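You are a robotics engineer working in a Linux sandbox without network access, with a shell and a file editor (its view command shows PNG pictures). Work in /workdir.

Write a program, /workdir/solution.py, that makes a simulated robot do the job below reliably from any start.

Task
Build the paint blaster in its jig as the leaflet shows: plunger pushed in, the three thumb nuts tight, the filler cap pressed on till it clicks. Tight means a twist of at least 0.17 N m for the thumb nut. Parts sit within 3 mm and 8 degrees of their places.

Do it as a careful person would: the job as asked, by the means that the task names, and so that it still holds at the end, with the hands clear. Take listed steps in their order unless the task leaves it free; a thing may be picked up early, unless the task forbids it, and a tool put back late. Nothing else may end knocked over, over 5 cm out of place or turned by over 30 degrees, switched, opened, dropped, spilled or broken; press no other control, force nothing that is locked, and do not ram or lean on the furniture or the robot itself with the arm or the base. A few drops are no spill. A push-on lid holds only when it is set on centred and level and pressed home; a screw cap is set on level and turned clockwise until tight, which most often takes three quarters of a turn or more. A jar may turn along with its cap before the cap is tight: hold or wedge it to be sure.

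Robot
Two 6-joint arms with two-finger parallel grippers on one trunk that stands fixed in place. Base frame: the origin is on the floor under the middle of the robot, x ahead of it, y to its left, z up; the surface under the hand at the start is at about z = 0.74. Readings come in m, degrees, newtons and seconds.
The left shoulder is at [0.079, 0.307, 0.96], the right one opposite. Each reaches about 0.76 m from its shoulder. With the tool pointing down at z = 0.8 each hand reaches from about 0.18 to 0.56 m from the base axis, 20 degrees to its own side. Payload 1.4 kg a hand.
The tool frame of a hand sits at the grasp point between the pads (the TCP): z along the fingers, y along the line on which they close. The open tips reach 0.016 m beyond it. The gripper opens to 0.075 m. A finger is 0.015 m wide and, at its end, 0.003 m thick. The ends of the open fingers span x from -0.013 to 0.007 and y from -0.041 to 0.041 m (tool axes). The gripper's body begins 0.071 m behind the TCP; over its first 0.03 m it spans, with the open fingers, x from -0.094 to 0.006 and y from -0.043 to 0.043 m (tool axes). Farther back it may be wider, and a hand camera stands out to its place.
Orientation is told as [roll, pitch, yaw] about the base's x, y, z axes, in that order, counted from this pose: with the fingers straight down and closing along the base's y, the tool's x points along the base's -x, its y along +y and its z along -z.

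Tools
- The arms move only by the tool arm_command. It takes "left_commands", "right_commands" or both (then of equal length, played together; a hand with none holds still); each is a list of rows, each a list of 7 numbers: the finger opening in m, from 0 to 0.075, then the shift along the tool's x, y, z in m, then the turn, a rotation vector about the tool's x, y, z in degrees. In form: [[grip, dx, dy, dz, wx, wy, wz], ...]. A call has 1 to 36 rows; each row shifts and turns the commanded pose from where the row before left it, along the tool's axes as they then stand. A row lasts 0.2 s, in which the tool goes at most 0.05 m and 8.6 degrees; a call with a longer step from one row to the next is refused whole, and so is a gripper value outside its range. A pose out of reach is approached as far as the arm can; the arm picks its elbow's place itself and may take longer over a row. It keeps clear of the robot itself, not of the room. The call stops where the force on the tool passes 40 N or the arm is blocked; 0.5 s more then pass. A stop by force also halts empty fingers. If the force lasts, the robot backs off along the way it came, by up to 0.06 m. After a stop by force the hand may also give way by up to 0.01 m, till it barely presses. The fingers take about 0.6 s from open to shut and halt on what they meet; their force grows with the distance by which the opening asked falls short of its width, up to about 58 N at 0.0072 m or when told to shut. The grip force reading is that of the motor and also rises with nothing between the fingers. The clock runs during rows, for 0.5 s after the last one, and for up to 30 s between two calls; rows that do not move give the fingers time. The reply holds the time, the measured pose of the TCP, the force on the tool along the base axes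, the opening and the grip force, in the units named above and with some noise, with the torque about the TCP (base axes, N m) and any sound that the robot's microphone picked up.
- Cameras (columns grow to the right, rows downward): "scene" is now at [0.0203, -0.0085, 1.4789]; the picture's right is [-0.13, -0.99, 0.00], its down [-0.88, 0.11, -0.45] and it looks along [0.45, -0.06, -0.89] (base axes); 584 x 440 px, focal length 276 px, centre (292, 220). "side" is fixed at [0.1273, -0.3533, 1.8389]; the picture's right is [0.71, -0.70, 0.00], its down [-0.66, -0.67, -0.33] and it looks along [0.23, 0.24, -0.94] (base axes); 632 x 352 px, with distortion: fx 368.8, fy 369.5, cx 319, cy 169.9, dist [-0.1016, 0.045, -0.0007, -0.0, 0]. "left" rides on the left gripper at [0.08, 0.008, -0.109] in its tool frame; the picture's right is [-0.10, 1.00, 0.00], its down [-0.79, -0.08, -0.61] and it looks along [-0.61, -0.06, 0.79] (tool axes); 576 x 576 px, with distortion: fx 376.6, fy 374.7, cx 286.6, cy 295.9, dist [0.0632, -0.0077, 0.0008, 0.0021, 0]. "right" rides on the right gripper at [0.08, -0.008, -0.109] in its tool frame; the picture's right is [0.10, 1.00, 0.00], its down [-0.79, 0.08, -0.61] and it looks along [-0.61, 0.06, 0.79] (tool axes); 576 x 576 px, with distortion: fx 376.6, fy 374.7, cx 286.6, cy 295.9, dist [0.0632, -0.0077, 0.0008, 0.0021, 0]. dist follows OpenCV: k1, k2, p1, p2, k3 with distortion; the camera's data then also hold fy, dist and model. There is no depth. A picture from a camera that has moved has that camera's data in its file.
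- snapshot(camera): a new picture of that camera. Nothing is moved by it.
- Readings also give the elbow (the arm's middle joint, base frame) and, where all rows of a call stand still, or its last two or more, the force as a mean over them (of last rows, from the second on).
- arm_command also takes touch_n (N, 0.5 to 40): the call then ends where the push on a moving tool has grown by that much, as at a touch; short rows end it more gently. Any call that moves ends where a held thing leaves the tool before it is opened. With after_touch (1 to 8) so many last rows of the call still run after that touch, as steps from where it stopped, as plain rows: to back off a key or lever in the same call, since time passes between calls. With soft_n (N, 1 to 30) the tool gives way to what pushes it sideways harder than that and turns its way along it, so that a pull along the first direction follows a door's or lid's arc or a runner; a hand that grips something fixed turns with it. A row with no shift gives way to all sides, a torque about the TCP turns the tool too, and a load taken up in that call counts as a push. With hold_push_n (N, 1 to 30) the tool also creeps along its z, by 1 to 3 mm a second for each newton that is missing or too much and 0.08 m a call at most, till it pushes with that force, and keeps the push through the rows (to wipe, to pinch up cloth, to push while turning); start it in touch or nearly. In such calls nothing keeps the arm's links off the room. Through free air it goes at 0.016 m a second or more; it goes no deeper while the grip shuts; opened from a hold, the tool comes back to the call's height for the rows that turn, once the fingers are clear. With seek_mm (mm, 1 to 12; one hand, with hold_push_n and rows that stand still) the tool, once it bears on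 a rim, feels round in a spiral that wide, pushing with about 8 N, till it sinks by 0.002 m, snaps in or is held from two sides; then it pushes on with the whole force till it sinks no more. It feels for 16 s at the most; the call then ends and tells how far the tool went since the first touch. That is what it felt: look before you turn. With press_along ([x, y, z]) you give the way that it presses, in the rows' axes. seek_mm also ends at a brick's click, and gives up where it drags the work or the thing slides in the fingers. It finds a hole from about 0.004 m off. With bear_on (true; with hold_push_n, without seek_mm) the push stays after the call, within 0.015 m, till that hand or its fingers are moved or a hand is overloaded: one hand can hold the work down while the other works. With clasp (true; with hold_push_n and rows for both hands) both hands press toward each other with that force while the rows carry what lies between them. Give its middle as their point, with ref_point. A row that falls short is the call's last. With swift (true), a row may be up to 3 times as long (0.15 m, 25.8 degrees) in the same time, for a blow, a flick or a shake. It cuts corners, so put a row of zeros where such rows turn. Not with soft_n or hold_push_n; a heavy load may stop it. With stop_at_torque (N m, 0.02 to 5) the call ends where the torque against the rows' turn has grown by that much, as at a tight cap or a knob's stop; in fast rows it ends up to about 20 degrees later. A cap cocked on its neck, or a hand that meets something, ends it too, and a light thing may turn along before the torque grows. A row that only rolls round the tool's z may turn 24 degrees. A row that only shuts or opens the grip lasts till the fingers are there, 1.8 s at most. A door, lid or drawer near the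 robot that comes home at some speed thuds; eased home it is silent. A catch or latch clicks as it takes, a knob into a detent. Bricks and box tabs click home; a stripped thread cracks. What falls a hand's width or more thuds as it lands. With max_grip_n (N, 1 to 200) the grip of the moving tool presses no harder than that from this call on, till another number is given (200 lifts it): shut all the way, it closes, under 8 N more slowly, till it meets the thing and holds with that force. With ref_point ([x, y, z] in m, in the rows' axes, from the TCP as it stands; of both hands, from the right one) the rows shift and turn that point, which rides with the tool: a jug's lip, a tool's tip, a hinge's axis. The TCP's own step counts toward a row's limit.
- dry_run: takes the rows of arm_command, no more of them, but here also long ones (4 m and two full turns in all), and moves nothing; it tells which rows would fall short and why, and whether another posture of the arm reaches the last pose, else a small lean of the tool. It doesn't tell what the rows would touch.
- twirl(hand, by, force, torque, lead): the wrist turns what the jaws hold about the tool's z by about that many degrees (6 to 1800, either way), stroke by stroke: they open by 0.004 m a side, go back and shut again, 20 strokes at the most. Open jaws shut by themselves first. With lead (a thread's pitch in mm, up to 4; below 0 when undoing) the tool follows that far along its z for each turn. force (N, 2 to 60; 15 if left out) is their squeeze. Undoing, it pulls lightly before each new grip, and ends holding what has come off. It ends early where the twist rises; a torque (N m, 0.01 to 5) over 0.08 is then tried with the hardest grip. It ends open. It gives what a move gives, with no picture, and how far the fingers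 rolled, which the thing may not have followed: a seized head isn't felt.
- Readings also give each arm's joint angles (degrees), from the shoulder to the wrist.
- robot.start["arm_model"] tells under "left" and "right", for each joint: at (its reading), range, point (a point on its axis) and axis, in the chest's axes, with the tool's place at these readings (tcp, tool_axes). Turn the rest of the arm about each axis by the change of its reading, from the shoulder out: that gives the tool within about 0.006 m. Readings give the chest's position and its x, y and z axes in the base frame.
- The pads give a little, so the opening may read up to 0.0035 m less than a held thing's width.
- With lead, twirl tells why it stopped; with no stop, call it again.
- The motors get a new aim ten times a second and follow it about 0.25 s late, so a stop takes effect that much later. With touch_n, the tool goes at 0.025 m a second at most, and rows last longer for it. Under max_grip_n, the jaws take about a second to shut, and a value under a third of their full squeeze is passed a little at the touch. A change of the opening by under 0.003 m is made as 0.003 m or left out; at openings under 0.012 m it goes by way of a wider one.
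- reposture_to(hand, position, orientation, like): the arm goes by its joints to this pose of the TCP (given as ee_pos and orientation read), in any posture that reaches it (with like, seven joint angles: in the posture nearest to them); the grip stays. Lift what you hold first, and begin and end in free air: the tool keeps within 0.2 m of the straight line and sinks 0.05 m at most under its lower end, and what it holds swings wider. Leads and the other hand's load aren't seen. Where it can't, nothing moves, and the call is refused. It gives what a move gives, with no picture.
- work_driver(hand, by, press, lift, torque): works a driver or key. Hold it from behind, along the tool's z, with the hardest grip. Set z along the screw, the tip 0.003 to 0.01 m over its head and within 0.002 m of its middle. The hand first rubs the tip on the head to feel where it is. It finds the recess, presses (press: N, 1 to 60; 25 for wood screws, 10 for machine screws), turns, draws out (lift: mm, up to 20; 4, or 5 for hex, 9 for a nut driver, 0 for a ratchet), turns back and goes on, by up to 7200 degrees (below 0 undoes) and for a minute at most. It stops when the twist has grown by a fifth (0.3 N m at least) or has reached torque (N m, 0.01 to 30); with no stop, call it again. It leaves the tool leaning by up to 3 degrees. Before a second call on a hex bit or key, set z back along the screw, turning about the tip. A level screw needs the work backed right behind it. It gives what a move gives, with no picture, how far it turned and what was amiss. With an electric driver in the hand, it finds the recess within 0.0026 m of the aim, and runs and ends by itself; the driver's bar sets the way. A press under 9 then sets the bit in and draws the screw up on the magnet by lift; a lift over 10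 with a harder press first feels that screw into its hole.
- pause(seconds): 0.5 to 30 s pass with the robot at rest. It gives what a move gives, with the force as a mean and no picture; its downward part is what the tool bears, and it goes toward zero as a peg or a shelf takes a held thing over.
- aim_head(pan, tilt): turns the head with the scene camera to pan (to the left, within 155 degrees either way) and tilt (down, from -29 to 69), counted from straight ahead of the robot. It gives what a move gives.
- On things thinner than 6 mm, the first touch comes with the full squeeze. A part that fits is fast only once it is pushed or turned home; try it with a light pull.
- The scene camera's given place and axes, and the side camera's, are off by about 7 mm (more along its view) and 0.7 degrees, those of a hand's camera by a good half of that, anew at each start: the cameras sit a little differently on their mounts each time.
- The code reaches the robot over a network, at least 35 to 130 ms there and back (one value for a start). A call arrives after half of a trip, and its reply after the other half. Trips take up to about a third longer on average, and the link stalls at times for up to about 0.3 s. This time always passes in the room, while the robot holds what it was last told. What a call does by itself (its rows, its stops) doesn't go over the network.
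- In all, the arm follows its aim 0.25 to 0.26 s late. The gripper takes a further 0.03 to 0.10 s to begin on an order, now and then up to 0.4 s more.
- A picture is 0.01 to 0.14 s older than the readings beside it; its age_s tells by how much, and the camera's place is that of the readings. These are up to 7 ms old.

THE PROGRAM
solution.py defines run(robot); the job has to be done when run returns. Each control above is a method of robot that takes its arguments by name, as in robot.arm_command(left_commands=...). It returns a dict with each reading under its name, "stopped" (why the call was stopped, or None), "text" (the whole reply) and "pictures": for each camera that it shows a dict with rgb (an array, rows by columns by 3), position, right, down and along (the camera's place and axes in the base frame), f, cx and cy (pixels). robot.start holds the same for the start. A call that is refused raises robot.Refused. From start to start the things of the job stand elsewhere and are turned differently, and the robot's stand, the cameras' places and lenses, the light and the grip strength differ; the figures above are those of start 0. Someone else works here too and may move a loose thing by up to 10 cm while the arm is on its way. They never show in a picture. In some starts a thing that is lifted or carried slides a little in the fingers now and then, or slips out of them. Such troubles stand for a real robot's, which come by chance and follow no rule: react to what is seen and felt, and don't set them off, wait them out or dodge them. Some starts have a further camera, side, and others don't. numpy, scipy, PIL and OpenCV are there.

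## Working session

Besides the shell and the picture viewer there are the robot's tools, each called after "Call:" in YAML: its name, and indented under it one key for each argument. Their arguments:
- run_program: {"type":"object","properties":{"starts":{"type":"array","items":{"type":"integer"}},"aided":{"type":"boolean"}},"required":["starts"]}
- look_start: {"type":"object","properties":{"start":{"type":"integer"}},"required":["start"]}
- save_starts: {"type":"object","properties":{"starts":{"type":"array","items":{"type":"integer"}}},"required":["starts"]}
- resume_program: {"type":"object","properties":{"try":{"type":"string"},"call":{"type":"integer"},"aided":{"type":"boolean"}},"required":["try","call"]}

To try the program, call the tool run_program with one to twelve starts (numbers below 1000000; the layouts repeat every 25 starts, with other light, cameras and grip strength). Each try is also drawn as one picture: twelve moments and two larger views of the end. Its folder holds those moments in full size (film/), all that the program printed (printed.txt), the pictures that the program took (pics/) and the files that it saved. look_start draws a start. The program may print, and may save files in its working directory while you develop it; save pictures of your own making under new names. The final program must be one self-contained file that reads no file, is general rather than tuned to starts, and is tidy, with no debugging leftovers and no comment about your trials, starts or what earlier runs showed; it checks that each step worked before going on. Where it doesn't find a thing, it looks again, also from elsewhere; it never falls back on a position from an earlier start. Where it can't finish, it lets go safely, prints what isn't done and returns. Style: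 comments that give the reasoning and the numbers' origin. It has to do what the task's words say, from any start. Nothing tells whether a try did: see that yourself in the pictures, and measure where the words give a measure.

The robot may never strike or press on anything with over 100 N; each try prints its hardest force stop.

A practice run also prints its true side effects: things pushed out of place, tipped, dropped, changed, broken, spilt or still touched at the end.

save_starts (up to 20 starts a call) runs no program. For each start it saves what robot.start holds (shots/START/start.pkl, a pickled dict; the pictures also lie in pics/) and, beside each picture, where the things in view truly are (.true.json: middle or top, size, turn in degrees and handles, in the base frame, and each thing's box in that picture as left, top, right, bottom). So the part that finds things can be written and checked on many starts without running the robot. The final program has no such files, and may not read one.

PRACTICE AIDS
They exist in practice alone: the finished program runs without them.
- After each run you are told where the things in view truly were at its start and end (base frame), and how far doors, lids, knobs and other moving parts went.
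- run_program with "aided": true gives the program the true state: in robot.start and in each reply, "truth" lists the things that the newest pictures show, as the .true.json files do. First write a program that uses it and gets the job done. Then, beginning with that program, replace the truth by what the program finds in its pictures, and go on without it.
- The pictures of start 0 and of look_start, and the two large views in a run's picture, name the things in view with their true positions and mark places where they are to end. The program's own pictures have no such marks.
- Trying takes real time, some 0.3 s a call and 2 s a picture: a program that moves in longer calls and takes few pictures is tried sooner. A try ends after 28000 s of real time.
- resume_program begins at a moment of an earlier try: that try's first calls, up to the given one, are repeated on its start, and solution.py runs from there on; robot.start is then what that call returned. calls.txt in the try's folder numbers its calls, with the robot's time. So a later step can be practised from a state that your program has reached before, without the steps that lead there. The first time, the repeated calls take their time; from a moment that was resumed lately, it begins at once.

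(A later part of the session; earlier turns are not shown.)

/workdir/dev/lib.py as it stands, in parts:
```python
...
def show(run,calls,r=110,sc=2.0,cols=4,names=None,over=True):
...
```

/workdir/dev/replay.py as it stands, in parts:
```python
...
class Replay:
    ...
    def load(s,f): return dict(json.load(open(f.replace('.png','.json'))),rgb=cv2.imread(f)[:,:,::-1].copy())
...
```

```bash
cd /workdir/dev; cat lib.py | head -60; ls ../runs/027_start123/pics | sed -n '30,50p'; python - <<'E'
import pickle,numpy as np
np.set_printoptions(precision=3,suppress=True,linewidth=200)
L=pickle.load(open('/workdir/runs/027_start123/log.pkl','rb'))
for l in L:
    if l[0]=='call' and 71<=l[1]<=79:
        r=l[4]; print(l[1],l[2],r.get('right_ee_pos'),r.get('right_orientation'),r.get('right_force'),r.get('right_joint angles'),r.get('right_elbow'),r.get('stopped'))
E
```

```text
import glob,json,pickle,sys,time
for _f in sorted(glob.glob('/workdir/src/[a-y]_*.py')): exec(compile(open(_f).read(),_f,'exec'))
said=[]
def say(*a): said.append(a)
def note(*a): pass
def small(T): return untwist(T)*[1,1,1,57.3,57.3,57.3]
np.set_printoptions(precision=2,suppress=True,linewidth=170)
Picture.call=0
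def loadpic(f):
    p=json.load(open(f.replace('.png','.json'))); p['rgb']=cv2.imread(f)[:,:,::-1].copy(); return Picture(p)
def draw(pic,px,col=(0,0,255),sc=3,im=None,gam=0.7):
    if im is None: im=cv2.resize((255*(pic.rgb[:,:,::-1]/255.)**gam).astype(np.uint8),None,fx=sc,fy=sc,interpolation=cv2.INTER_CUBIC)
    for p in px: cv2.circle(im,tuple((((p+0.5)*sc-0.5)*16).round().astype(int).tolist()),12,col,-1,cv2.LINE_AA,4)
    return im
def crop(pic,c,r,sc,px=(),gam=0.7,flip=True):
    M=np.array([[sc,0,(r-c[0])*sc],[0,sc,(r-c[1])*sc]],float); n=int(2*r*sc)
    im=cv2.warpAffine((255*(pic.rgb[:,:,::-1]/255.)**gam).astype(np.uint8),M,(n,n),flags=cv2.INTER_CUBIC)
    for k,q in enumerate(px):
        for p in q: cv2.circle(im,tuple(((M@np.r_[p,1])*16).round().astype(int).tolist()),11,[(0,0,255),(0,255,0),(255,0,0),(255,0,255)][k%4],-1,cv2.LINE_AA,4)
    return im[::-1,::-1].copy() if flip else im
def tile(ims,cols,f='/workdir/tmp/a.png'):
    h=max(i.shape[0] for i in ims); w=max(i.shape[1] for i in ims)
    ims=[cv2.copyMakeBorder(i,0,h-i.shape[0],0,w-i.shape[1],0) for i in ims]
    while len(ims)%cols: ims.append(np.zeros_like(ims[0]))
    cv2.imwrite(f,np.vstack([np.hstack(ims[i:i+cols]) for i in range(0,len(ims),cols)]))
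def rp(prm): return ' '.join(f'{k}={v:.1f}' for k,v in prm.items())
def reading(r,h):
    return pose(Rotation.from_euler('xyz',r[h+'_orientation'],degrees=True).as_matrix()@np.diag([-1,1,-1]),np.array(r[h+'_ee_pos'])*1000)
def bundle2(fn,prm,free,views,Ts,sig,pri=2.0,step=2.0,rough=False):
    """views: dict(pic, g(group), arg, up, keep, mask); Ts: {group: [T, T0, weights]}"""
    m=len(free); G_=list(Ts); N=m+6*len(G_); H=np.zeros((N,N)); b=np.zeros(N); res=[]; cache={}
    for j,g in enumerate(G_):
        ix=np.arange(m+6*j,m+6*j+6); T,T0,pw=Ts[g]; H[ix,ix]+=np.r_[[.02]*3,[20]*3]+pw; b[ix]-=pw*untwist(inv(T0)@T)
    for v in views:
        arg=v.get('arg',()); 
        if arg not in cache:
            sh=Shape(fn(prm,*arg),step,rough); dV=[]
            for k in free:
                q=dict(prm); q[k]+=0.05; dV.append((np.vstack([s.reshape(-1,3) for s,_ in fn(q,*arg)])-sh.verts)/0.05)
            cache[arg]=sh,np.array(dV).reshape(m,len(sh.verts),3)
        sh,dV=cache[arg]; j=G_.index(v['g']); ix=np.r_[:m,m+6*j:m+6*j+6]; T=Ts[v['g']][0]; pic=v['pic']
        e=Edges(pic,sh,T,v.get('others',()),most=2000)
        if v.get('keep'): e.only(v['keep'](sh.points[e.index]))
        if v.get('outline'): e.only(e.outline)
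        if v.get('mask') is not None:
            px=pic.pixels(apply(T,sh.points[e.index])).round().astype(int); e.only(~v['mask'][px[:,1],px[:,0]])
        i=e.index; v['px']=pic.pixels(apply(T,sh.points[i]))
        if len(i)==0: res.append((0,0)); continue
        o,w,G=e.match(T,sig); q=w.mean(); w=w*e.weight; P=sh.points[i]
        f=sh.frac[i][None,:,None]; dP=dV[:,sh.ends[i,0]]*(1-f)+dV[:,sh.ends[i,1]]*f
        J=np.c_[(dP*G).sum(2).T,G,np.cross(P,G)]
        H[np.ix_(ix,ix)]+=J.T@(J*w[:,None]); b[ix]+=J.T@(w*o); res.append((np.sqrt((w*o*o).sum()/max(w.sum(),1e-9)),q))
    H[np.arange(m),np.arange(m)]+=4/pri**2
    d=np.linalg.solve(H,b)
    for k,x in zip(free,d): prm[k]+=x
    for j,g in enumerate(G_): Ts[g][0]=Ts[g][0]@twist(d[m+6*j:m+6*j+6])
    return np.array(res)
MOUNT={h:pose(square_up(np.array([[s*.0965,.9953,0],[-.7870,s*.0763,-.6122],[-.6093,s*.059,.7907]]).T),(80,-8*s,-109.4)) for h,s in (('left',-1),('right',1))}
def outline(pic,sh,T,others=()): return pic.pixels(apply(T,sh.points[Edges(pic,sh,T,others,2000).index]))
@functools.cache
031_right.png
033_right.json
033_right.png
036_right.json
036_right.png
038_right.json
038_right.png
041_right.json
041_right.png
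043_right.json
043_right.png
046_right.json
046_right.png
048_right.json
048_right.png
051_right.json
051_right.png
054_right.json
054_right.png
056_right.json
056_right.png
71 arm_command [0.5926, -0.4491, 0.7733] [0.1, -24.1, -1.2] [-0.5, 0.8, 0.3] [-16.4, 62.7, 0.0, 57.1, 36.9, 83.8, -13.9] [0.3038, -0.3719, 1.0809] None
72 arm_command [0.5911, -0.4491, 0.7988] [0.2, -23.7, -1.3] [0.5, -1.0, 0.1] [-16.4, 60.8, 0.0, 54.9, 41.4, 83.8, -13.9] [0.2999, -0.3709, 1.089] None
73 snapshot None None None None None None
74 arm_command [0.5442, -0.4579, 0.7882] [-4.8, -21.3, 72.9] [-0.7, 0.0, 0.7] [-20.3, 59.3, 0.0, 58.9, 58.0, 68.5, -91.6] [0.292, -0.3861, 1.0949] None
75 arm_command [0.5443, -0.4589, 0.7861] [-4.7, -21.2, 72.6] [3.4, -1.4, 6.6] [-20.4, 59.6, 0.0, 58.7, 57.9, 68.6, -91.4] [0.2921, -0.3859, 1.094] None
76 arm_command [0.5454, -0.4587, 0.7884] [-4.9, -21.3, 72.5] [2.9, -1.1, -0.1] [-20.3, 59.4, 0.0, 58.5, 58.0, 68.5, -91.1] [0.2921, -0.3859, 1.094] None
77 arm_command [0.5457, -0.4583, 0.7879] [-4.9, -21.3, 72.5] [-1.1, 0.7, 0.8] [-20.3, 59.5, 0.0, 58.5, 57.9, 68.5, -91.1] [0.2921, -0.3859, 1.094] None
78 arm_command [0.544, -0.4576, 0.8277] [-4.2, -21.3, 72.3] [2.2, -1.6, 0.4] [-20.2, 57.3, 0.0, 53.3, 65.8, 68.5, -91.1] [0.287, -0.384, 1.102] None
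79 arm_command [0.5434, -0.452, 0.8218] [3.6, -8.2, -109.5] [-3.7, 1.3, -0.4] [-19.7, 57.2, 0.0, 55.0, 64.2, 98.1, 89.3] [0.2881, -0.3821, 1.103] None
```

```bash
cd /workdir; cat src/g_plan.py
```

```text
# ---------------------------------------------------------------------------------------------
# Planning grasps. Pointing down, a hand reaches only 490 mm from its foot, and parts lie up to
# 700 away; so the fingers may lean about the line on which they close, which leaves the pads flat.
# ---------------------------------------------------------------------------------------------
LEANS = (0, 10, 20, 28, 35, 41, 46, -12, -24)      # beyond 46 degrees the camera meets the table
STROKE = 48.0       # the plunger is laid into the muzzle's notch with its tip 5 mm short of the cylinder
SWING = 60.0        # the hand swings this many degrees to either side as it turns a nut


class Grasp:
    """A way to hold a part: T is the tool's pose in the part's frame, pivot the middle between the pads."""

    def __init__(self, kind, grip, yaw, lean, along):
        x, y, _, self.width, tips, bear, _ = grip
        T = tool_at((0, 0, 0), 0, lean)
        pad = apply(T, [(u, 0, z) for z in np.arange(16, -9, -1.0)
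                        for u in np.arange(6, np.interp(-z, (-16, 8), (-4.9, -26.7)), -1.0)])
        bearing = pad[pad[:, 2] - pad[:, 2].min() < 2 * (bear - tips)]
        self.pivot = flat(x, y, tips, yaw) @ shift(along)
        self.T = self.pivot @ shift(-bearing[:, 0].mean(), 0, -pad[:, 2].min()) @ T
        self.cost = (lean / 32) ** 2 + abs(along) / 40 + 0.5 * kind.grips.index(grip) + 0.2 * (lean < 0)
        self.lean = lean  # dev

    def opening(self, spare):
        return min(self.width + spare, WIDE)


@functools.cache
def grasps_of(kind):
    """The grasps in which the open fingers touch no other piece of the part, nor the camera the table."""
    grasps = [Grasp(kind, grip, yaw, lean, along) for grip in kind.grips for lean in LEANS for along in grip[6]
              for yaw in (range(0, kind.period or 1, 20) if grip[2] is None else (grip[2] - 90, grip[2] + 90))]
    return [g for g in grasps if clearance((hand_shape(round(g.opening(6))), g.T), [(kind.shape, np.eye(4))]) >= 1
            and lowest([(hand_shape(0, 'body wrist'), g.T)]) > 10]


def alike(kind, T):
    """The poses in which a part fills the same space as at T."""
    return np.array([T @ turn(Z, a) for a in range(0, 360, kind.period or 15)])


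def strain(arm, T):
    """A cost for working at each of the poses and 50 mm above it; infinite out of reach."""
    slack = np.minimum(arm.slack(T), arm.slack(shift(z=50) @ T))
    return np.where(slack < 0, np.inf, 1.5 * np.maximum(0.0, 1 - slack / 14) ** 2)


class Hold:
    """An arm with a grasp on a part at T, and how much wider than the part the fingers may open there."""

    def __init__(self, arm, grasp, T, spare, cost=0.0):
        self.arm, self.grasp, self.T, self.spare, self.cost = arm, grasp, T, spare, cost


def stations(kind):
    """The poses that a part passes in the jig, seen from its seat."""
    if kind is PLUNGER:
        return np.array([shift(STROKE), np.eye(4)])
    if kind is NUT:
        return np.array([turn(Z, a) for a in np.linspace(SWING, -SWING, 5)])
    return np.eye(4)[None]


def holds(bench, part, T, seated=False, among=None):
    """The cheapest hold on the part at T for each pair of arm and grasp that has one."""
    kind, found = part.kind, {}
    path, turned = stations(kind) if seated else np.eye(4)[None], alike(kind, T)
    # In the jig the fingers only have to let go; on the table they need room for error.
    openings = [(0, 14 if kind is NUT else 4, 0)] if seated else [(0, 22, 4), (0.3, 14, 3), (0.7, 9, 1), (2.5, 6, 0)]
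    for arm, grasp in among or [(a, g) for a in bench.arms for g in grasps_of(kind)]:
        costs, best = strain(arm, turned[:, None] @ path @ grasp.T).max(1) + bench.misses[arm, grasp], np.inf
        for k in np.argsort(costs):
            for extra, spare, need in openings:
                if costs[k] + extra < best:
                    room = min(bench.room(arm, S, grasp.opening(spare), part) for S in turned[k] @ path @ grasp.T)
                    cost = costs[k] + extra + max(0, 3 - room) / 4
                    if room >= need and cost < best:
                        # An awkward grasp matters more in the jig than on the table.
                        best, found[arm, grasp] = cost, Hold(arm, grasp, turned[k], spare, cost + seated * grasp.cost / 2)
    return found


def free_spots(bench, part):
    """Places on the table with room round them."""
    spots = apply(bench.jig, [(x, y, -BOARD) for x in range(-400, 621, 20) for y in range(-130, 231, 20)])
    room = np.min([-shape.depth_of(apply(inv(T), spots + (0, 0, 4)))
                   for shape, T in bench.bodies(but=part) + [bench.leaflet]], axis=0)
    return spots[room > 0.4 * part.kind.shape.radius + 26]


def staging(bench, part, takings, seatings):
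    """The cheapest way to lay the part down where it can be taken for its seat: (cost, taking, laying)."""
    def various(holds):
        """The cheapest of each arm, lean and direction."""
        ranked = sorted(holds, key=lambda h: -h.cost - h.grasp.cost)
        best = {(h.arm, *np.round(h.grasp.T[:3, :3], 2).flat): h for h in ranked}
        return sorted(best.values(), key=lambda h: h.cost + h.grasp.cost)[:40]

    kind, firsts, ends = part.kind, various(takings.values()), various(seatings.values())
    if not firsts:
        return np.inf, None, None
    # The arm that seats the part may also take it in another way and turn it once more.
    if ends[0].arm is not firsts[0].arm:
        ends += various([Hold(ends[0].arm, g, None, 0, ends[0].cost + ends[0].grasp.cost + 1.5) for g in grasps_of(kind)])
    spots = np.array([shift(*spot) for spot in free_spots(bench, part)]).reshape(-1, 1, 4, 4)
    places = spots @ np.array([turn(Z, a) for a in range(0, 360, 20)]) @ shift(*-kind.shape.middle[:2]) @ kind.lies
    lay = np.dstack([strain(h.arm, places @ inv(part.T) @ h.T @ h.grasp.T) + h.cost + h.grasp.cost / 2 for h in firsts])
    retake = np.dstack([strain(h.arm, places @ h.grasp.T) + h.cost + h.grasp.cost for h in ends])
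    retake = retake if kind.period else retake.min(1, keepdims=True).repeat(places.shape[1], 1)
    # Short ways are best, and the hand is cramped within 300 mm of the robot's middle.
    way = np.linalg.norm(spots[..., :3, 3] - part.middle, axis=-1) / 1500 + np.maximum(300 - spots[..., 0, 3], 0) / 100
    costs, best = way + lay.min(2) + retake.min(2), (np.inf, None, None)
    for k in zip(*np.unravel_index(np.argsort(costs, None)[:1500], costs.shape)):
        if costs[k] >= best[0] - 0.1:
            break
        first, end = firsts[lay[k].argmin()], ends[retake[k].argmin()]
        laid = places[k] @ inv(part.T) @ first.T
        if (bench.space(part, places[k]) >= 13
                and bench.room(first.arm, laid @ first.grasp.T, first.grasp.opening(14), part) >= 4):
            for then in holds(bench, part, places[k], among=[(end.arm, end.grasp)]).values():
                if costs[k] + then.cost / 2 < best[0]:
                    best = costs[k] + then.cost / 2, first, Hold(first.arm, first.grasp, laid, 14)
    return best


def plan(bench, part, seatings):
    """(cost, taking, setting down): straight to the part's seat, or first to a handier place on the table."""
    takings = holds(bench, part, part.T)
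    best = min([(takings[key].cost + end.cost + end.grasp.cost, takings[key], end)
                for key, end in seatings.items() if key in takings], key=lambda p: p[0], default=(np.inf, None, None))
    # Laying a part down and taking it again is as much trouble as a lean of 40 degrees.
    if best[0] > min(h.cost + h.grasp.cost for h in seatings.values()) + 1.6:
        cost, first, end = staging(bench, part, takings, seatings)
        if cost + 1.5 < best[0]:
            return cost + 1.5, first, end
    return best


# ---------------------------------------------------------------------------------------------
# A part that no hand can take is first slid over the table: pinched askew, or pulled with the
# tips of the shut fingers, which reach about 50 mm farther than any grasp.
# ---------------------------------------------------------------------------------------------
def handiness(bench, part, T):
    """About how many degrees the joints have to spare in the handiest grasp; steep ones count most."""
    grasps = grasps_of(part.kind)
    tools, costs = alike(part.kind, T)[:, None] @ np.array([g.T for g in grasps]), np.array([g.cost for g in grasps])
    cramped = max(300 - apply(T, part.kind.shape.middle)[0], 0) / 4
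    return max((np.minimum(arm.slack(tools), 15) - 6 * costs).max() for arm in bench.arms) - cramped


def feasible(bench, part, tools, openings, costs):
    """The cheapest few (arm, tool pose, opening) with which a hand comes down clear of everything."""
    costs = np.array([costs + strain(arm, tools) for arm in bench.arms])
    found = []
    for a, k in zip(*np.unravel_index(np.argsort(costs, None)[:3000], costs.shape)):
        if costs[a, k] == np.inf or len(found) == 12:
            break
        hand = hand_shape(round(openings[k])), tools[k]
        if (clearance(hand, [part.body]) >= 2 and lowest([hand]) > TABLE + 1
                and bench.room(bench.arms[a], tools[k], openings[k], part) >= 3):
            found.append((bench.arms[a], tools[k], openings[k]))
    return found


def pinches(bench, part):
    """Grasps turned about the vertical, and tilted about the pads' width with the lower finger kept up."""
    found = []
    for grasp in grasps_of(part.kind):
        for skew in (0, 20, -20, 40, -40) if part.kind.period else (0,):
            opening = min((grasp.width + 12 * abs(np.sin(np.radians(skew)))) / np.cos(np.radians(skew)) + 14, WIDE)
            for tilt in (0, 12, -12):
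                G = grasp.pivot @ turn(Z, skew) @ turn(X, tilt) @ inv(grasp.pivot) @ grasp.T
                G = shift(z=max(2 - lowest([(hand_shape(round(opening), 'fingers'), G)]), 0)) @ G
                found += [(T @ G, opening, grasp.cost + abs(skew) / 30 + abs(tilt) / 12) for T in alike(part.kind, part.T)]
    return feasible(bench, part, *map(np.array, zip(*found)))


def hooks(bench, part, way):
    """The shut fingers just behind an edge that lets them push the part that way."""
    steps = np.arange(-part.kind.shape.radius - 5, part.kind.shape.radius + 5, 4)
    grid = part.middle + [(x, y, 0) for x in steps for y in steps]
    edge = floor(grid + 6 * way, bench.bodies())
    grid[:, 2] = np.maximum(floor(grid, bench.bodies()) + 2.5, edge - 7)
    grid = grid[(edge > grid[:, 2] + 4) & (edge > floor(grid + 6 * way, bench.bodies(but=part)))]
    # A push far from the middle mostly turns the part.
    aside = np.abs((grid - part.middle) @ np.cross(Z, way)) / 8
    tools, costs = [], []
    for yaw, lean, roll in itertools.product(range(-180, 180, 30), (0, 20, 35, 46), (0, 20, -20, 35, -35, 45, -45, 54, -54)):
        T = tool_at((0, 0, 0), yaw, lean, roll)
        V = apply(T, hand_shape(0).verts)
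        tip = V[V[:, 2] < V[:, 2].min() + 0.5].mean(0)
        if lowest([(hand_shape(0, 'body wrist'), T)]) > tip[2] + 6:
            for behind in (4, 9, 15):
                tools += [shift(*p) @ T for p in grid - behind * way - tip]
                costs += list(aside + behind / 10 + (np.degrees(np.arccos(-T[2, 2])) / 35) ** 2)
    return feasible(bench, part, np.array(tools), np.zeros(len(tools)), np.array(costs)) if tools else []


def plan_nudge(bench, part):
    """(arm, tool pose, opening, the motions that the part goes through) for the most helpful nudge."""
    def motions(heading, far, angle):
        way = apply(turn(Z, heading), X)
        return [shift(*part.middle + share * far * way) @ turn(Z, share * angle) @ shift(*-part.middle)
                for share in np.linspace(0, 1, 6)[1:]]

    def gain(move):
        return handiness(bench, part, motions(*move)[-1] @ part.T) - move[1] / 50 - abs(move[2]) / 40 - now

    pinched, need, now = pinches(bench, part), min(9, bench.space(part, part.T)), handiness(bench, part, part.T)
    hooked = functools.cache(lambda heading: hooks(bench, part, apply(turn(Z, heading), X)))
    moves = [(heading, far, angle) for heading in range(0, 360, 30) for far in (0, 30, 60, 100) if far or not heading
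             for angle in ((0, 25, -25, 50, -50) if pinched and part.kind.period else (0,)) if far or angle]
    for move in sorted(moves, key=gain, reverse=True):
        path = motions(*move)
        if all(bench.space(part, M @ part.T) >= need for M in path):
            for arm, T, opening in pinched or hooked(move[0]):
                if all(strain(arm, M @ T) < np.inf and bench.room(arm, M @ T, opening, part) >= 3 for M in path):
                    say('nudge', part.kind.name, move, gain(move), opening)  # dev
                    return arm, T, opening, path
    raise Failed(f'the {part.kind.name} is out of reach')
```

```bash
cd /workdir/dev; sed -n '60,120p' lib.py; cat ../src/c_models.py
```

```text
@functools.cache
def runlog(run): return pickle.load(open(f'/workdir/runs/{run}/log.pkl','rb'))
def runpic(run,n,cam=None):
    calls=[l[1] for l in runlog(run) if l[0]=='call' and l[2]=='snapshot']
    fs=sorted(glob.glob(f'/workdir/runs/{run}/pics/*.png'),key=lambda f:int(f.split('/')[-1].split('_')[0]))
    p=loadpic(fs[len(fs)-len(calls)+calls.index(n)])
    if cam is not None: p.cam=cam
    return p
def label(im,t): cv2.putText(im,str(t),(4,16),0,0.5,(0,0,0),3); cv2.putText(im,str(t),(4,16),0,0.5,(255,255,255),1); return im
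def whole(pic,px=(),sc=0.6,flip=True): return crop(pic,pic.size/2,pic.size[0]/2,sc,px,flip=flip)
class _R: pass
def survey_of(run):
    from truth import start,truth
    s=int(run.split('start')[1])%25; L=runlog(run); r=_R(); r.start=start(s); b=Bench(r)
    _,_,_,b.jig,lf=[l for l in L if l[2]=='jig'][0]; b.leaflet=LEAFLET,lf; pics=[]
    for a in b.arms:
        a.told_seat=None
        _,_,_,_,a.errors,a.doubt=[l for l in L if l[2]=='errors' and l[3]==a.name][0]
        for l in L:
            if l[2]=='view' and l[3]==a.name:
                p=runpic(run,l[4]); a.read=l[5]; a.told_seat=inv(a.read)@p.told
                p.cam=l[8] if l[9] else a.camera(a.errors*np.r_[np.ones(15),np.zeros(6)]); p.hand=b.hand_in(a,p); p.call=l[4]; pics.append(p)
    t=truth(s); S=[x for x in t if 'shell' in x['name']][0]['centre']
    M=b.jig@inv(flat(S[0]*1000,S[1]*1000,748,-90)@shift(-103.5,5,0))
    return b,pics,[(x['name'],apply(M,np.array(x['centre'])*1000),x['yaw']+yaw_of(M),x['tilt']) for x in t]
def RUN(r): return sorted(glob.glob(f'/workdir/runs/{r}*'))[0].split('/')[-1]
def show(run,calls,r=110,sc=2.0,cols=4,names=None,over=True):
    run=RUN(run); K={k.name:k.shape for k in ORDER+[REST]}; K['jig']=JIG; ims=[]
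    for c in calls:
        pic=runpic(run,c); F={}
        for l in runlog(run):
            if l[2]=='fit' and l[3]==c and (names is None or l[4] in names): F[l[4]]=l
        px=[]; mid=pic.size/2
        for n,l in F.items():
            pic.cam=l[5]; px.append(outline(pic,K[n],l[7])[::2])
            if n!='jig': mid=pic.pixels(apply(l[7],K[n].middle))
        if r>=288: mid=pic.size/2
        ims.append(label(crop(pic,mid,r,sc,px if over else ()),f"{c} "+' '.join(f'{n[:5]} {l[8]:.2f}' for n,l in F.items())))
    tile(ims,min(cols,len(ims)))
def edgeview(pic,sh,T,others=(),c=None,r=288,sc=1.6,gam=0.6,most=1500):
    e=Edges(pic,sh,T,others,most); o,s,_=e.match(T,1.0); px=e.lay(T)[0]
    return crop(pic,pic.size/2 if c is None else c,r,sc,[px[s<0.3],px[s>=0.3]],gam=gam),np.average(s,weights=e.weight)
def lastfit(run,c,name): return [l for l in runlog(run) if l[2]=='fit' and l[3]==c and l[4]==name][-1]
def context(run,c):
    """picture with the camera as predicted before the jig fix, and the bodies that hide the jig"""
    L=runlog(run); K={k.name:k for k in ORDER+[REST]}
    f=[l for l in L if l[2]=='fit' and l[3]==c]; pic=runpic(run,c,f[0][5]); st=[l for l in L if l[2]=='state' and l[1]<c]
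    name=[l for l in L if l[0]=='call' and l[1]==c][0][3]['camera']
    w=[l for l in L if l[0]=='call' and l[1]<c and name+'_gripper_width' in l[4]][-1][4][name+'_gripper_width']*1000
    seat=MOUNT[name]; others=[]
    if st:
        a=st[-1][4]['arms'][name=='right']; seat=a['told_seat']@twist(a['errors'][SEAT])
        others=[(K[n].shape,T) for n,T,_,s in st[-1][4]['parts'] if s]
    pic.hand=hand_shape(round(w),'fingers roots body'),pic.cam@inv(seat); pic.seat=seat; pic.width=w
    p=[l for l in f if l[4]!='jig']
    if p: others.append((K[p[-1][4]].shape,pic.cam@inv(p[-1][5])@p[-1][7]))
    return pic,[pic.hand]+others,f
# ---------------------------------------------------------------------------------------------
# The things. Their sizes are measured from close pictures of the kit and of the grippers.
# ---------------------------------------------------------------------------------------------
TABLE = 740.0       # the world's z is counted so that the table is here; each arm is calibrated to it
BOARD = 8.0         # thickness of the jig's board
AXIS = 17.0         # height above the board of the axis that the inner parts share


def painted(paint, *solids):
    return [(solid, paint) for solid in solids]


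def rod(y, z, profile, n=16):
    """Round solid along x; the profile lists (radius, x)."""
    return along_x(lathe(y, z, profile, n))


def hole(x, y, r, z):
    return post(x, y, r, z - 1, z + 0.1, 12)


# The blaster's frame: x toward the muzzle, y toward the tank, z up from the board, and the origin
# at the lower rear corner of the body.
BODY = [(3.9, 0), (214.2, 0), (220, 5.8), (220, 64.7), (214.9, 69.8), (11.9, 69.8), (0, 57.9), (0, 3.9)]
HANDLE = [(4, -0.2), (-13.3, -74.4), (-8.4, -80.1), (19.7, -80.1), (26.9, -73.6), (43.6, -0.2)]
STUDS = [(16.8, 54.1), (206.2, 34.1), (8.8, -66.2)]


def jig_items(teal):
    """The board with its pegs, and the shell of these solids with its studs."""
    pegs = [(6, -86.7), (90, -7), (185.1, -6.7), (-6.6, 29.8), (40, 76.2), (185.1, 76.3), (226.5, 35.7)]
    return (painted('teal', *teal) + painted('black', *[post(x, y, 5.6, 0, 5, 12) for x, y in pegs])
            + painted('metal', *[post(x, y, 3.1, 31.5, 44, 12) for x, y in STUDS])
            + painted('wood', box(-30, 270, -98.3, 133.2, -BOARD, 0)))


def shell_solids():
    solids = [prism(BODY, 0, 2.9), prism(HANDLE, 0, 2.9), post(57.9, 13.5, 7.2, 2.9, 11)]
    solids += walls(BODY, 2.9, 2.9, 16, [(0, 0, 48.9, 66.9, 10.4), (2, 1, 15.2, 26.7, 12),
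                                         (2, 1, 45.3, 58.5, 10.9), (4, 0, 97.7, 80.2, 8.8)])
    solids += walls(HANDLE, 2.9, 2.9, 16) + [post(89, y, 2.3, 2.9, 20.5, 12) for y in (19.9, 49.9)]
    solids += [post(x, y, 4.5, 2.9, 31.5) for x, y in STUDS]
    # Pockets: middle, opening, turn, height of the floor and of the rim.
    for x, y, dx, dy, yaw, floor, rim in ((152.1, 20.9, 80.1, 28, 0, 3.1, 9), (147.1, 52, 73.8, 15.6, 0, 8.9, 12.3),
                                          (201.3, 52, 19.6, 17.7, 0, 7.6, 10.4), (37.9, 30, 21.6, 12.7, 0, 10.5, 16.1),
                                          (16.9, -31.3, 21.6, 41.7, -13, 3.1, 9.6)):
        solids += pocket(x, y, dx, dy, 2.9, rim, 3.3, yaw)
        solids.append(apply(flat(x, y, 0, yaw), box(-dx / 2, dx / 2, -dy / 2, dy / 2, 1, floor)))
    return solids


JIG = Shape(jig_items(shell_solids()) + painted('metal', post(57.9, 13.5, 1.8, 11, 27, 8)), 2.5)
# The leaflet leans back by 30 degrees; its frame is at the middle of its foot, x away from the reader.
LEAFLET = Shape(painted('white', apply(turn(Y, 30), box(0, 3, -210, 210, 0, 303))), 8)
# The corners of the table top; the jig is screwed to it.
TOP = np.array([(-520, -190), (775, 460)])
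# The plate that the arms stand on, in the base frame. Going by its own readings, the robot also keeps
# its hands 16 mm off the plate's lower edge.
PLATE = Shape(painted('black', box(-100, 160, -450, 450, 800, 895)), 12), np.eye(4)
KEEP_OUT = Shape(painted('black', box(-100, 176, -450, 450, 800, 850)), 12), np.eye(4)

# A finger in the tool frame: z, far edge (the near edge is x = 6), inner and outer face from the pad.
FINGER = [(16, -4.9, 0, 2.8), (4, -15.9, 0, 4.9), (-8, -26.7, 0.55, 6.8), (-22, -39.3, 1.4, 11.9),
          (-36, -52.6, 2.1, 18.5), (-54, -85, 2.1, 27), (-68, -100, 2.1, 27)]


@functools.cache
def hand_shape(opening, pieces='fingers roots body wrist'):
    """The gripper at that opening in whole mm, or some pieces of it."""
    solids = {'fingers': [], 'roots': [], 'body': [box(-96, 6, -52, 52, -96, -65)],
              'wrist': [apply(shift(87, 0, -119) @ turn(Y, -37.6), box(-13, 13, -22, 22, -13, 13)),
                        box(-14, 85, -14, 14, -122, -110), post(-44, 0, 32, -130, -96, 8),
                        post(-44, 0, 85, -210, -130, 8)]}
    for s in (1, -1):
        rings = np.array([[(x, s * (opening / 2 + y), z) for x, y in ((far, a), (6, a), (6, b), (far, b))]
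                          for z, far, a, b in FINGER])
        for k in range(len(rings) - 1):
            solids['fingers' if k < 4 else 'roots'].append(rings[k:k + 2])
    return Shape(painted('finger', *[s for name in pieces.split() for s in solids[name]]),
                 4 if 'wrist' in pieces else 2)


class Kind:
    """A kind of part, in a frame that has z = 0 under it and its axes as in the blaster.

    seats: its places in the blaster. period: the turn after which it looks the same (0: round).
    grips: (x, y, direction of closing or None for any, width, height of the finger tips, height at
    which the pads should bear, shifts allowed along the pads). rim: how high it sits if it misses
    its seat. squeeze: the grip in N. lies: its pose on a level top.
    """

    def __init__(self, name, items, seats, period, grips, rim, squeeze=25, rough=False, lies=np.eye(4)):
        self.name, self.seats, self.period, self.grips = name, seats, period, grips
        self.rim, self.squeeze, self.lies = rim, squeeze, lies
        self.shape = Shape(items, 1.5 if np.ptp(np.vstack([s[0] for s, _ in items]), axis=0).max() < 120 else 3, rough)
        # The portion in the first paint is what shows as a patch: its middle, and its size, long side first.
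        self.paint = items[0][1]
        V = np.vstack([s.reshape(-1, 3) for s, paint in items if paint == self.paint])
        self.patch, self.size = (V.min(0) + V.max(0)) / 2, np.r_[np.sort(np.ptp(V, axis=0)[:2])[::-1], np.ptp(V[:, 2])]


def rounded_box(a, b, h, r):
    c = np.radians([90 * k + 30 * j for k in range(4) for j in range(4)])
    corner = np.repeat([(1, 1), (-1, 1), (-1, -1), (1, -1)], 4, 0) * (a - r, b - r)
    return np.array([np.c_[corner + r * max(np.cos(t), 0.01) * np.c_[np.cos(c), np.sin(c)],
                           np.full(16, (r if k < 4 else h - r) + r * np.sin(t))]
                     for k, t in enumerate(np.radians([-90, -60, -30, 0, 0, 30, 60, 90]))])


def spool(paint, half, flange, side, r):
    """A tube between two square flanges."""
    return painted(paint, rod(0, side, [(r, flange - half), (r, half - flange)], 20),
                   *[box(x, x + flange, -side, side, 0, 2 * side) for x in (-half, half - flange)])


def tank_items():
    # The body is a super-ellipsoid: a little fuller than an ellipsoid, seen from the side.
    t = np.radians(np.linspace(-82, 82, 12))
    body = lathe(0, 0, np.c_[np.cos(t) ** 0.72, np.sign(t) * np.abs(np.sin(t)) ** 0.72], 28)
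    neck = apply(shift(-11.3, 0, 18) @ turn(Z, 90), rod(0, 0, [(7.9, -32.5), (7.9, -20)]))
    return painted('pink', body * (48, 25.9, 18.3) + (0, 0, 18), post(15.6, 0, 7.9, 18, 42), neck,
                   *[box(-22.4, -0.2, y, y + 3.7, 7.3, 28.7) for y in (-36.2, -28.5)])


CHAMBER = Kind('air chamber', painted('blue', rounded_box(10.85, 21, 25.8, 4.5)), [flat(16.9, -31.3, 3, -13)], 180,
               [(0, 0, 0, 22, 14.5, 19, (0, -6, 6)), (0, 0, 90, 42, 14.5, 19, (0,))], 6.6)
VALVE = Kind('valve block',
             painted('purple', prism([(-15.1, -21.1), (-11.2, -25), (14.9, -25), (14.9, 25), (-11.2, 25),
                                      (-15.1, 21.1)], 0.7, 24.1))
             + painted('hole', hole(0, -15, 2.8, 24.1), hole(0, 15, 2.8, 24.1))
             + painted('metal', *[rod(y, 13.7, [(2.9, 14.9), (2.9, 19.4)], 12) for y in (-15, 15)]),
             [flat(89, 34.9, 3, 0)], 360, [(0, 0, 0, 30, 12, 18, (0,)), (0, 0, 90, 50, 14.5, 19, (0,))], 17.5)
CYLINDER = Kind('pump cylinder',
                spool('white', 40, 5.2, 14, 12.2) + painted('hole', rod(0, 14, [(5.5, 39), (5.5, 40.1)])),
                [flat(152.1, 20.9, 3, 0)], 360, [(0, 0, 90, 24.4, 11, 14, (0, -10, 10, -22, 22))], 6)
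PLUNGER = Kind('plunger', painted('yellow', box(31.2, 48, -11, 11, 0, 22))
               + painted('rod', rod(0, 11, [(3.8, -48), (4.8, -47), (4.8, 31.2)])),
               [flat(197.5, 20.9, AXIS - 11, 0)], 360,
               [(39.6, 0, 90, 22, 5, 13, (0,)), (39.6, 0, 90, 22, 13, 17.5, (0,)),
                (-5, 0, 90, 9.6, 7.5, 11, (0, -18, -33, 18))], 4, 40,
               lies=shift(z=8.5) @ turn(Y, -4.5) @ shift(z=-11))
KNOB = Shape(PLUNGER.shape.items[:1], 1)
NOZZLE = Kind('nozzle', painted('orange', box(-22.5, -3.1, -9, 9, 0, 18), rod(0, 9, [(5.7, -3.1), (5.7, 8.2)]),
                                rod(0, 9, [(8.8, 8.2), (8.8, 15.2), (4.6, 22.5)])),
              [flat(214.1, 52, 8, 0)], 360,
              [(0, 0, 0, 45, 4.5, 9, (0,)), (-12.8, 0, 90, 18, 8.5, 13, (0, -5, 5))], 2.5)
BARREL = Kind('barrel', spool('metal', 37, 4.8, 8, 6.1), [flat(147.1, 52, 9, 0)], 180,
              [(0, 0, 90, 12.2, 5.4, 8.5, (0, -10, 10))], 3.3)
SPRING = Kind('spring', painted('metal', rod(0, 6.5, [(6.7, -11), (6.7, 11)])), [flat(37.9, 30, 10.5, 0)], 180,
              [(0, 0, 0, 22, 6.3, 9, (0,)), (0, 0, 90, 13, 3, 6.5, (0,))], 5.6, 15, rough=True)
TRIGGER = Kind('trigger',
               painted('red', post(0, 0, 8.2, 0.4, 11.6),
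                       *[prism(o, 0.4, 11.6) for o in ([(-5, 0), (5.7, 0), (3.1, 22), (-4.7, 22)],
                                                       [(-6, 0), (-6.1, -27.8), (1.7, -25.9), (6.8, 0)],
                                                       [(-6.1, -27.8), (1.9, -38.9), (7.7, -41), (1.7, -25.9)])])
               + painted('hole', hole(0, 0, 2.4, 11.6)),
               [flat(57.9, 13.5, 11, 0)], 360,
               [(0, 0, 0, 16.4, 4.5, 8, (0, -2.5, 2.5)), (3.5, -9.5, 97, 64, 3.5, 7.5, (0,))], 16)
TANK = Kind('tank', tank_items(), [flat(100.3, 98.8, 0, 0)], 360,
            [(9, 0, 90, 49.5, 16.5, 18.5, (0, -4, 4, -8, 8)), (15.6, 0, None, 15.8, 37, 39.5, (0,))], 8, 40)
COVER = Kind('cover', painted('teal', prism(BODY, 0, 15.8), prism(HANDLE, 0, 15.8))
             + painted('yellow', box(48.6, 143.5, 24.4, 37.6, 15.8, 25.4))
             + painted('hole', *[hole(x, y, 3.5, 15.8) for x, y in STUDS])
             + painted('white', *[box(x, x + 4.1, 13.4, 59, 15, 16.1) for x in (157.7, 166.7, 175.7)]),
             [flat(0, 0, 16.5, 0)], 360, [(90, 31, 90, 15, 17.5, 22, (0, -12, 12))], 15, 55)
# Once the cover hides the shell's inside, the cameras go by this model of the two.
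SHUT = Shape(jig_items([prism(BODY, 0, 32.3), prism(HANDLE, 0, 32.3)])
             + [(apply(COVER.seats[0], solid), paint) for solid, paint in COVER.shape.items[2:]], 2.5)
NUT = Kind('thumb nut', painted('black', post(0, 0, 11.7, 0.3, 10.6, 24)) + painted('hole', hole(0, 0, 3.3, 10.6)),
           [flat(x, y, 32, 0) for x, y in STUDS], 0, [(0, 0, None, 23.4, 2.5, 7, (0,))], 12)
CAP = Kind('filler cap', painted('yellow', post(0, 0, 11.3, 0.6, 11.3, 24)), [TANK.seats[0] @ shift(15.6, 0, 34)], 0,
           [(0, 0, None, 23, 4.5, 8, (0,))], 8, 40)
# A wooden rest for the plunger and the spring, which has to stay where it is.
REST_TOP = 5.0
REST = Kind('plunger rest', painted('wood', box(-62, 62, -32, 32, 0, REST_TOP), box(31, 39, 6, 26, REST_TOP, 11),
                                    *pocket(0, -18, 23, 14, REST_TOP, 9, 2.5)), [], 360, [], 0)
# The leaflet's order, steps 2 to 10.
ORDER = [CHAMBER, VALVE, CYLINDER, PLUNGER, NOZZLE, BARREL, SPRING, TRIGGER, TANK, COVER, NUT, NUT, NUT, CAP]
```

```bash
cd /workdir/dev; ./R <<'E'
from lib import *
show('027_start123',[66,73,80,87],90,3,2)
E
```

```text
(no output)
```

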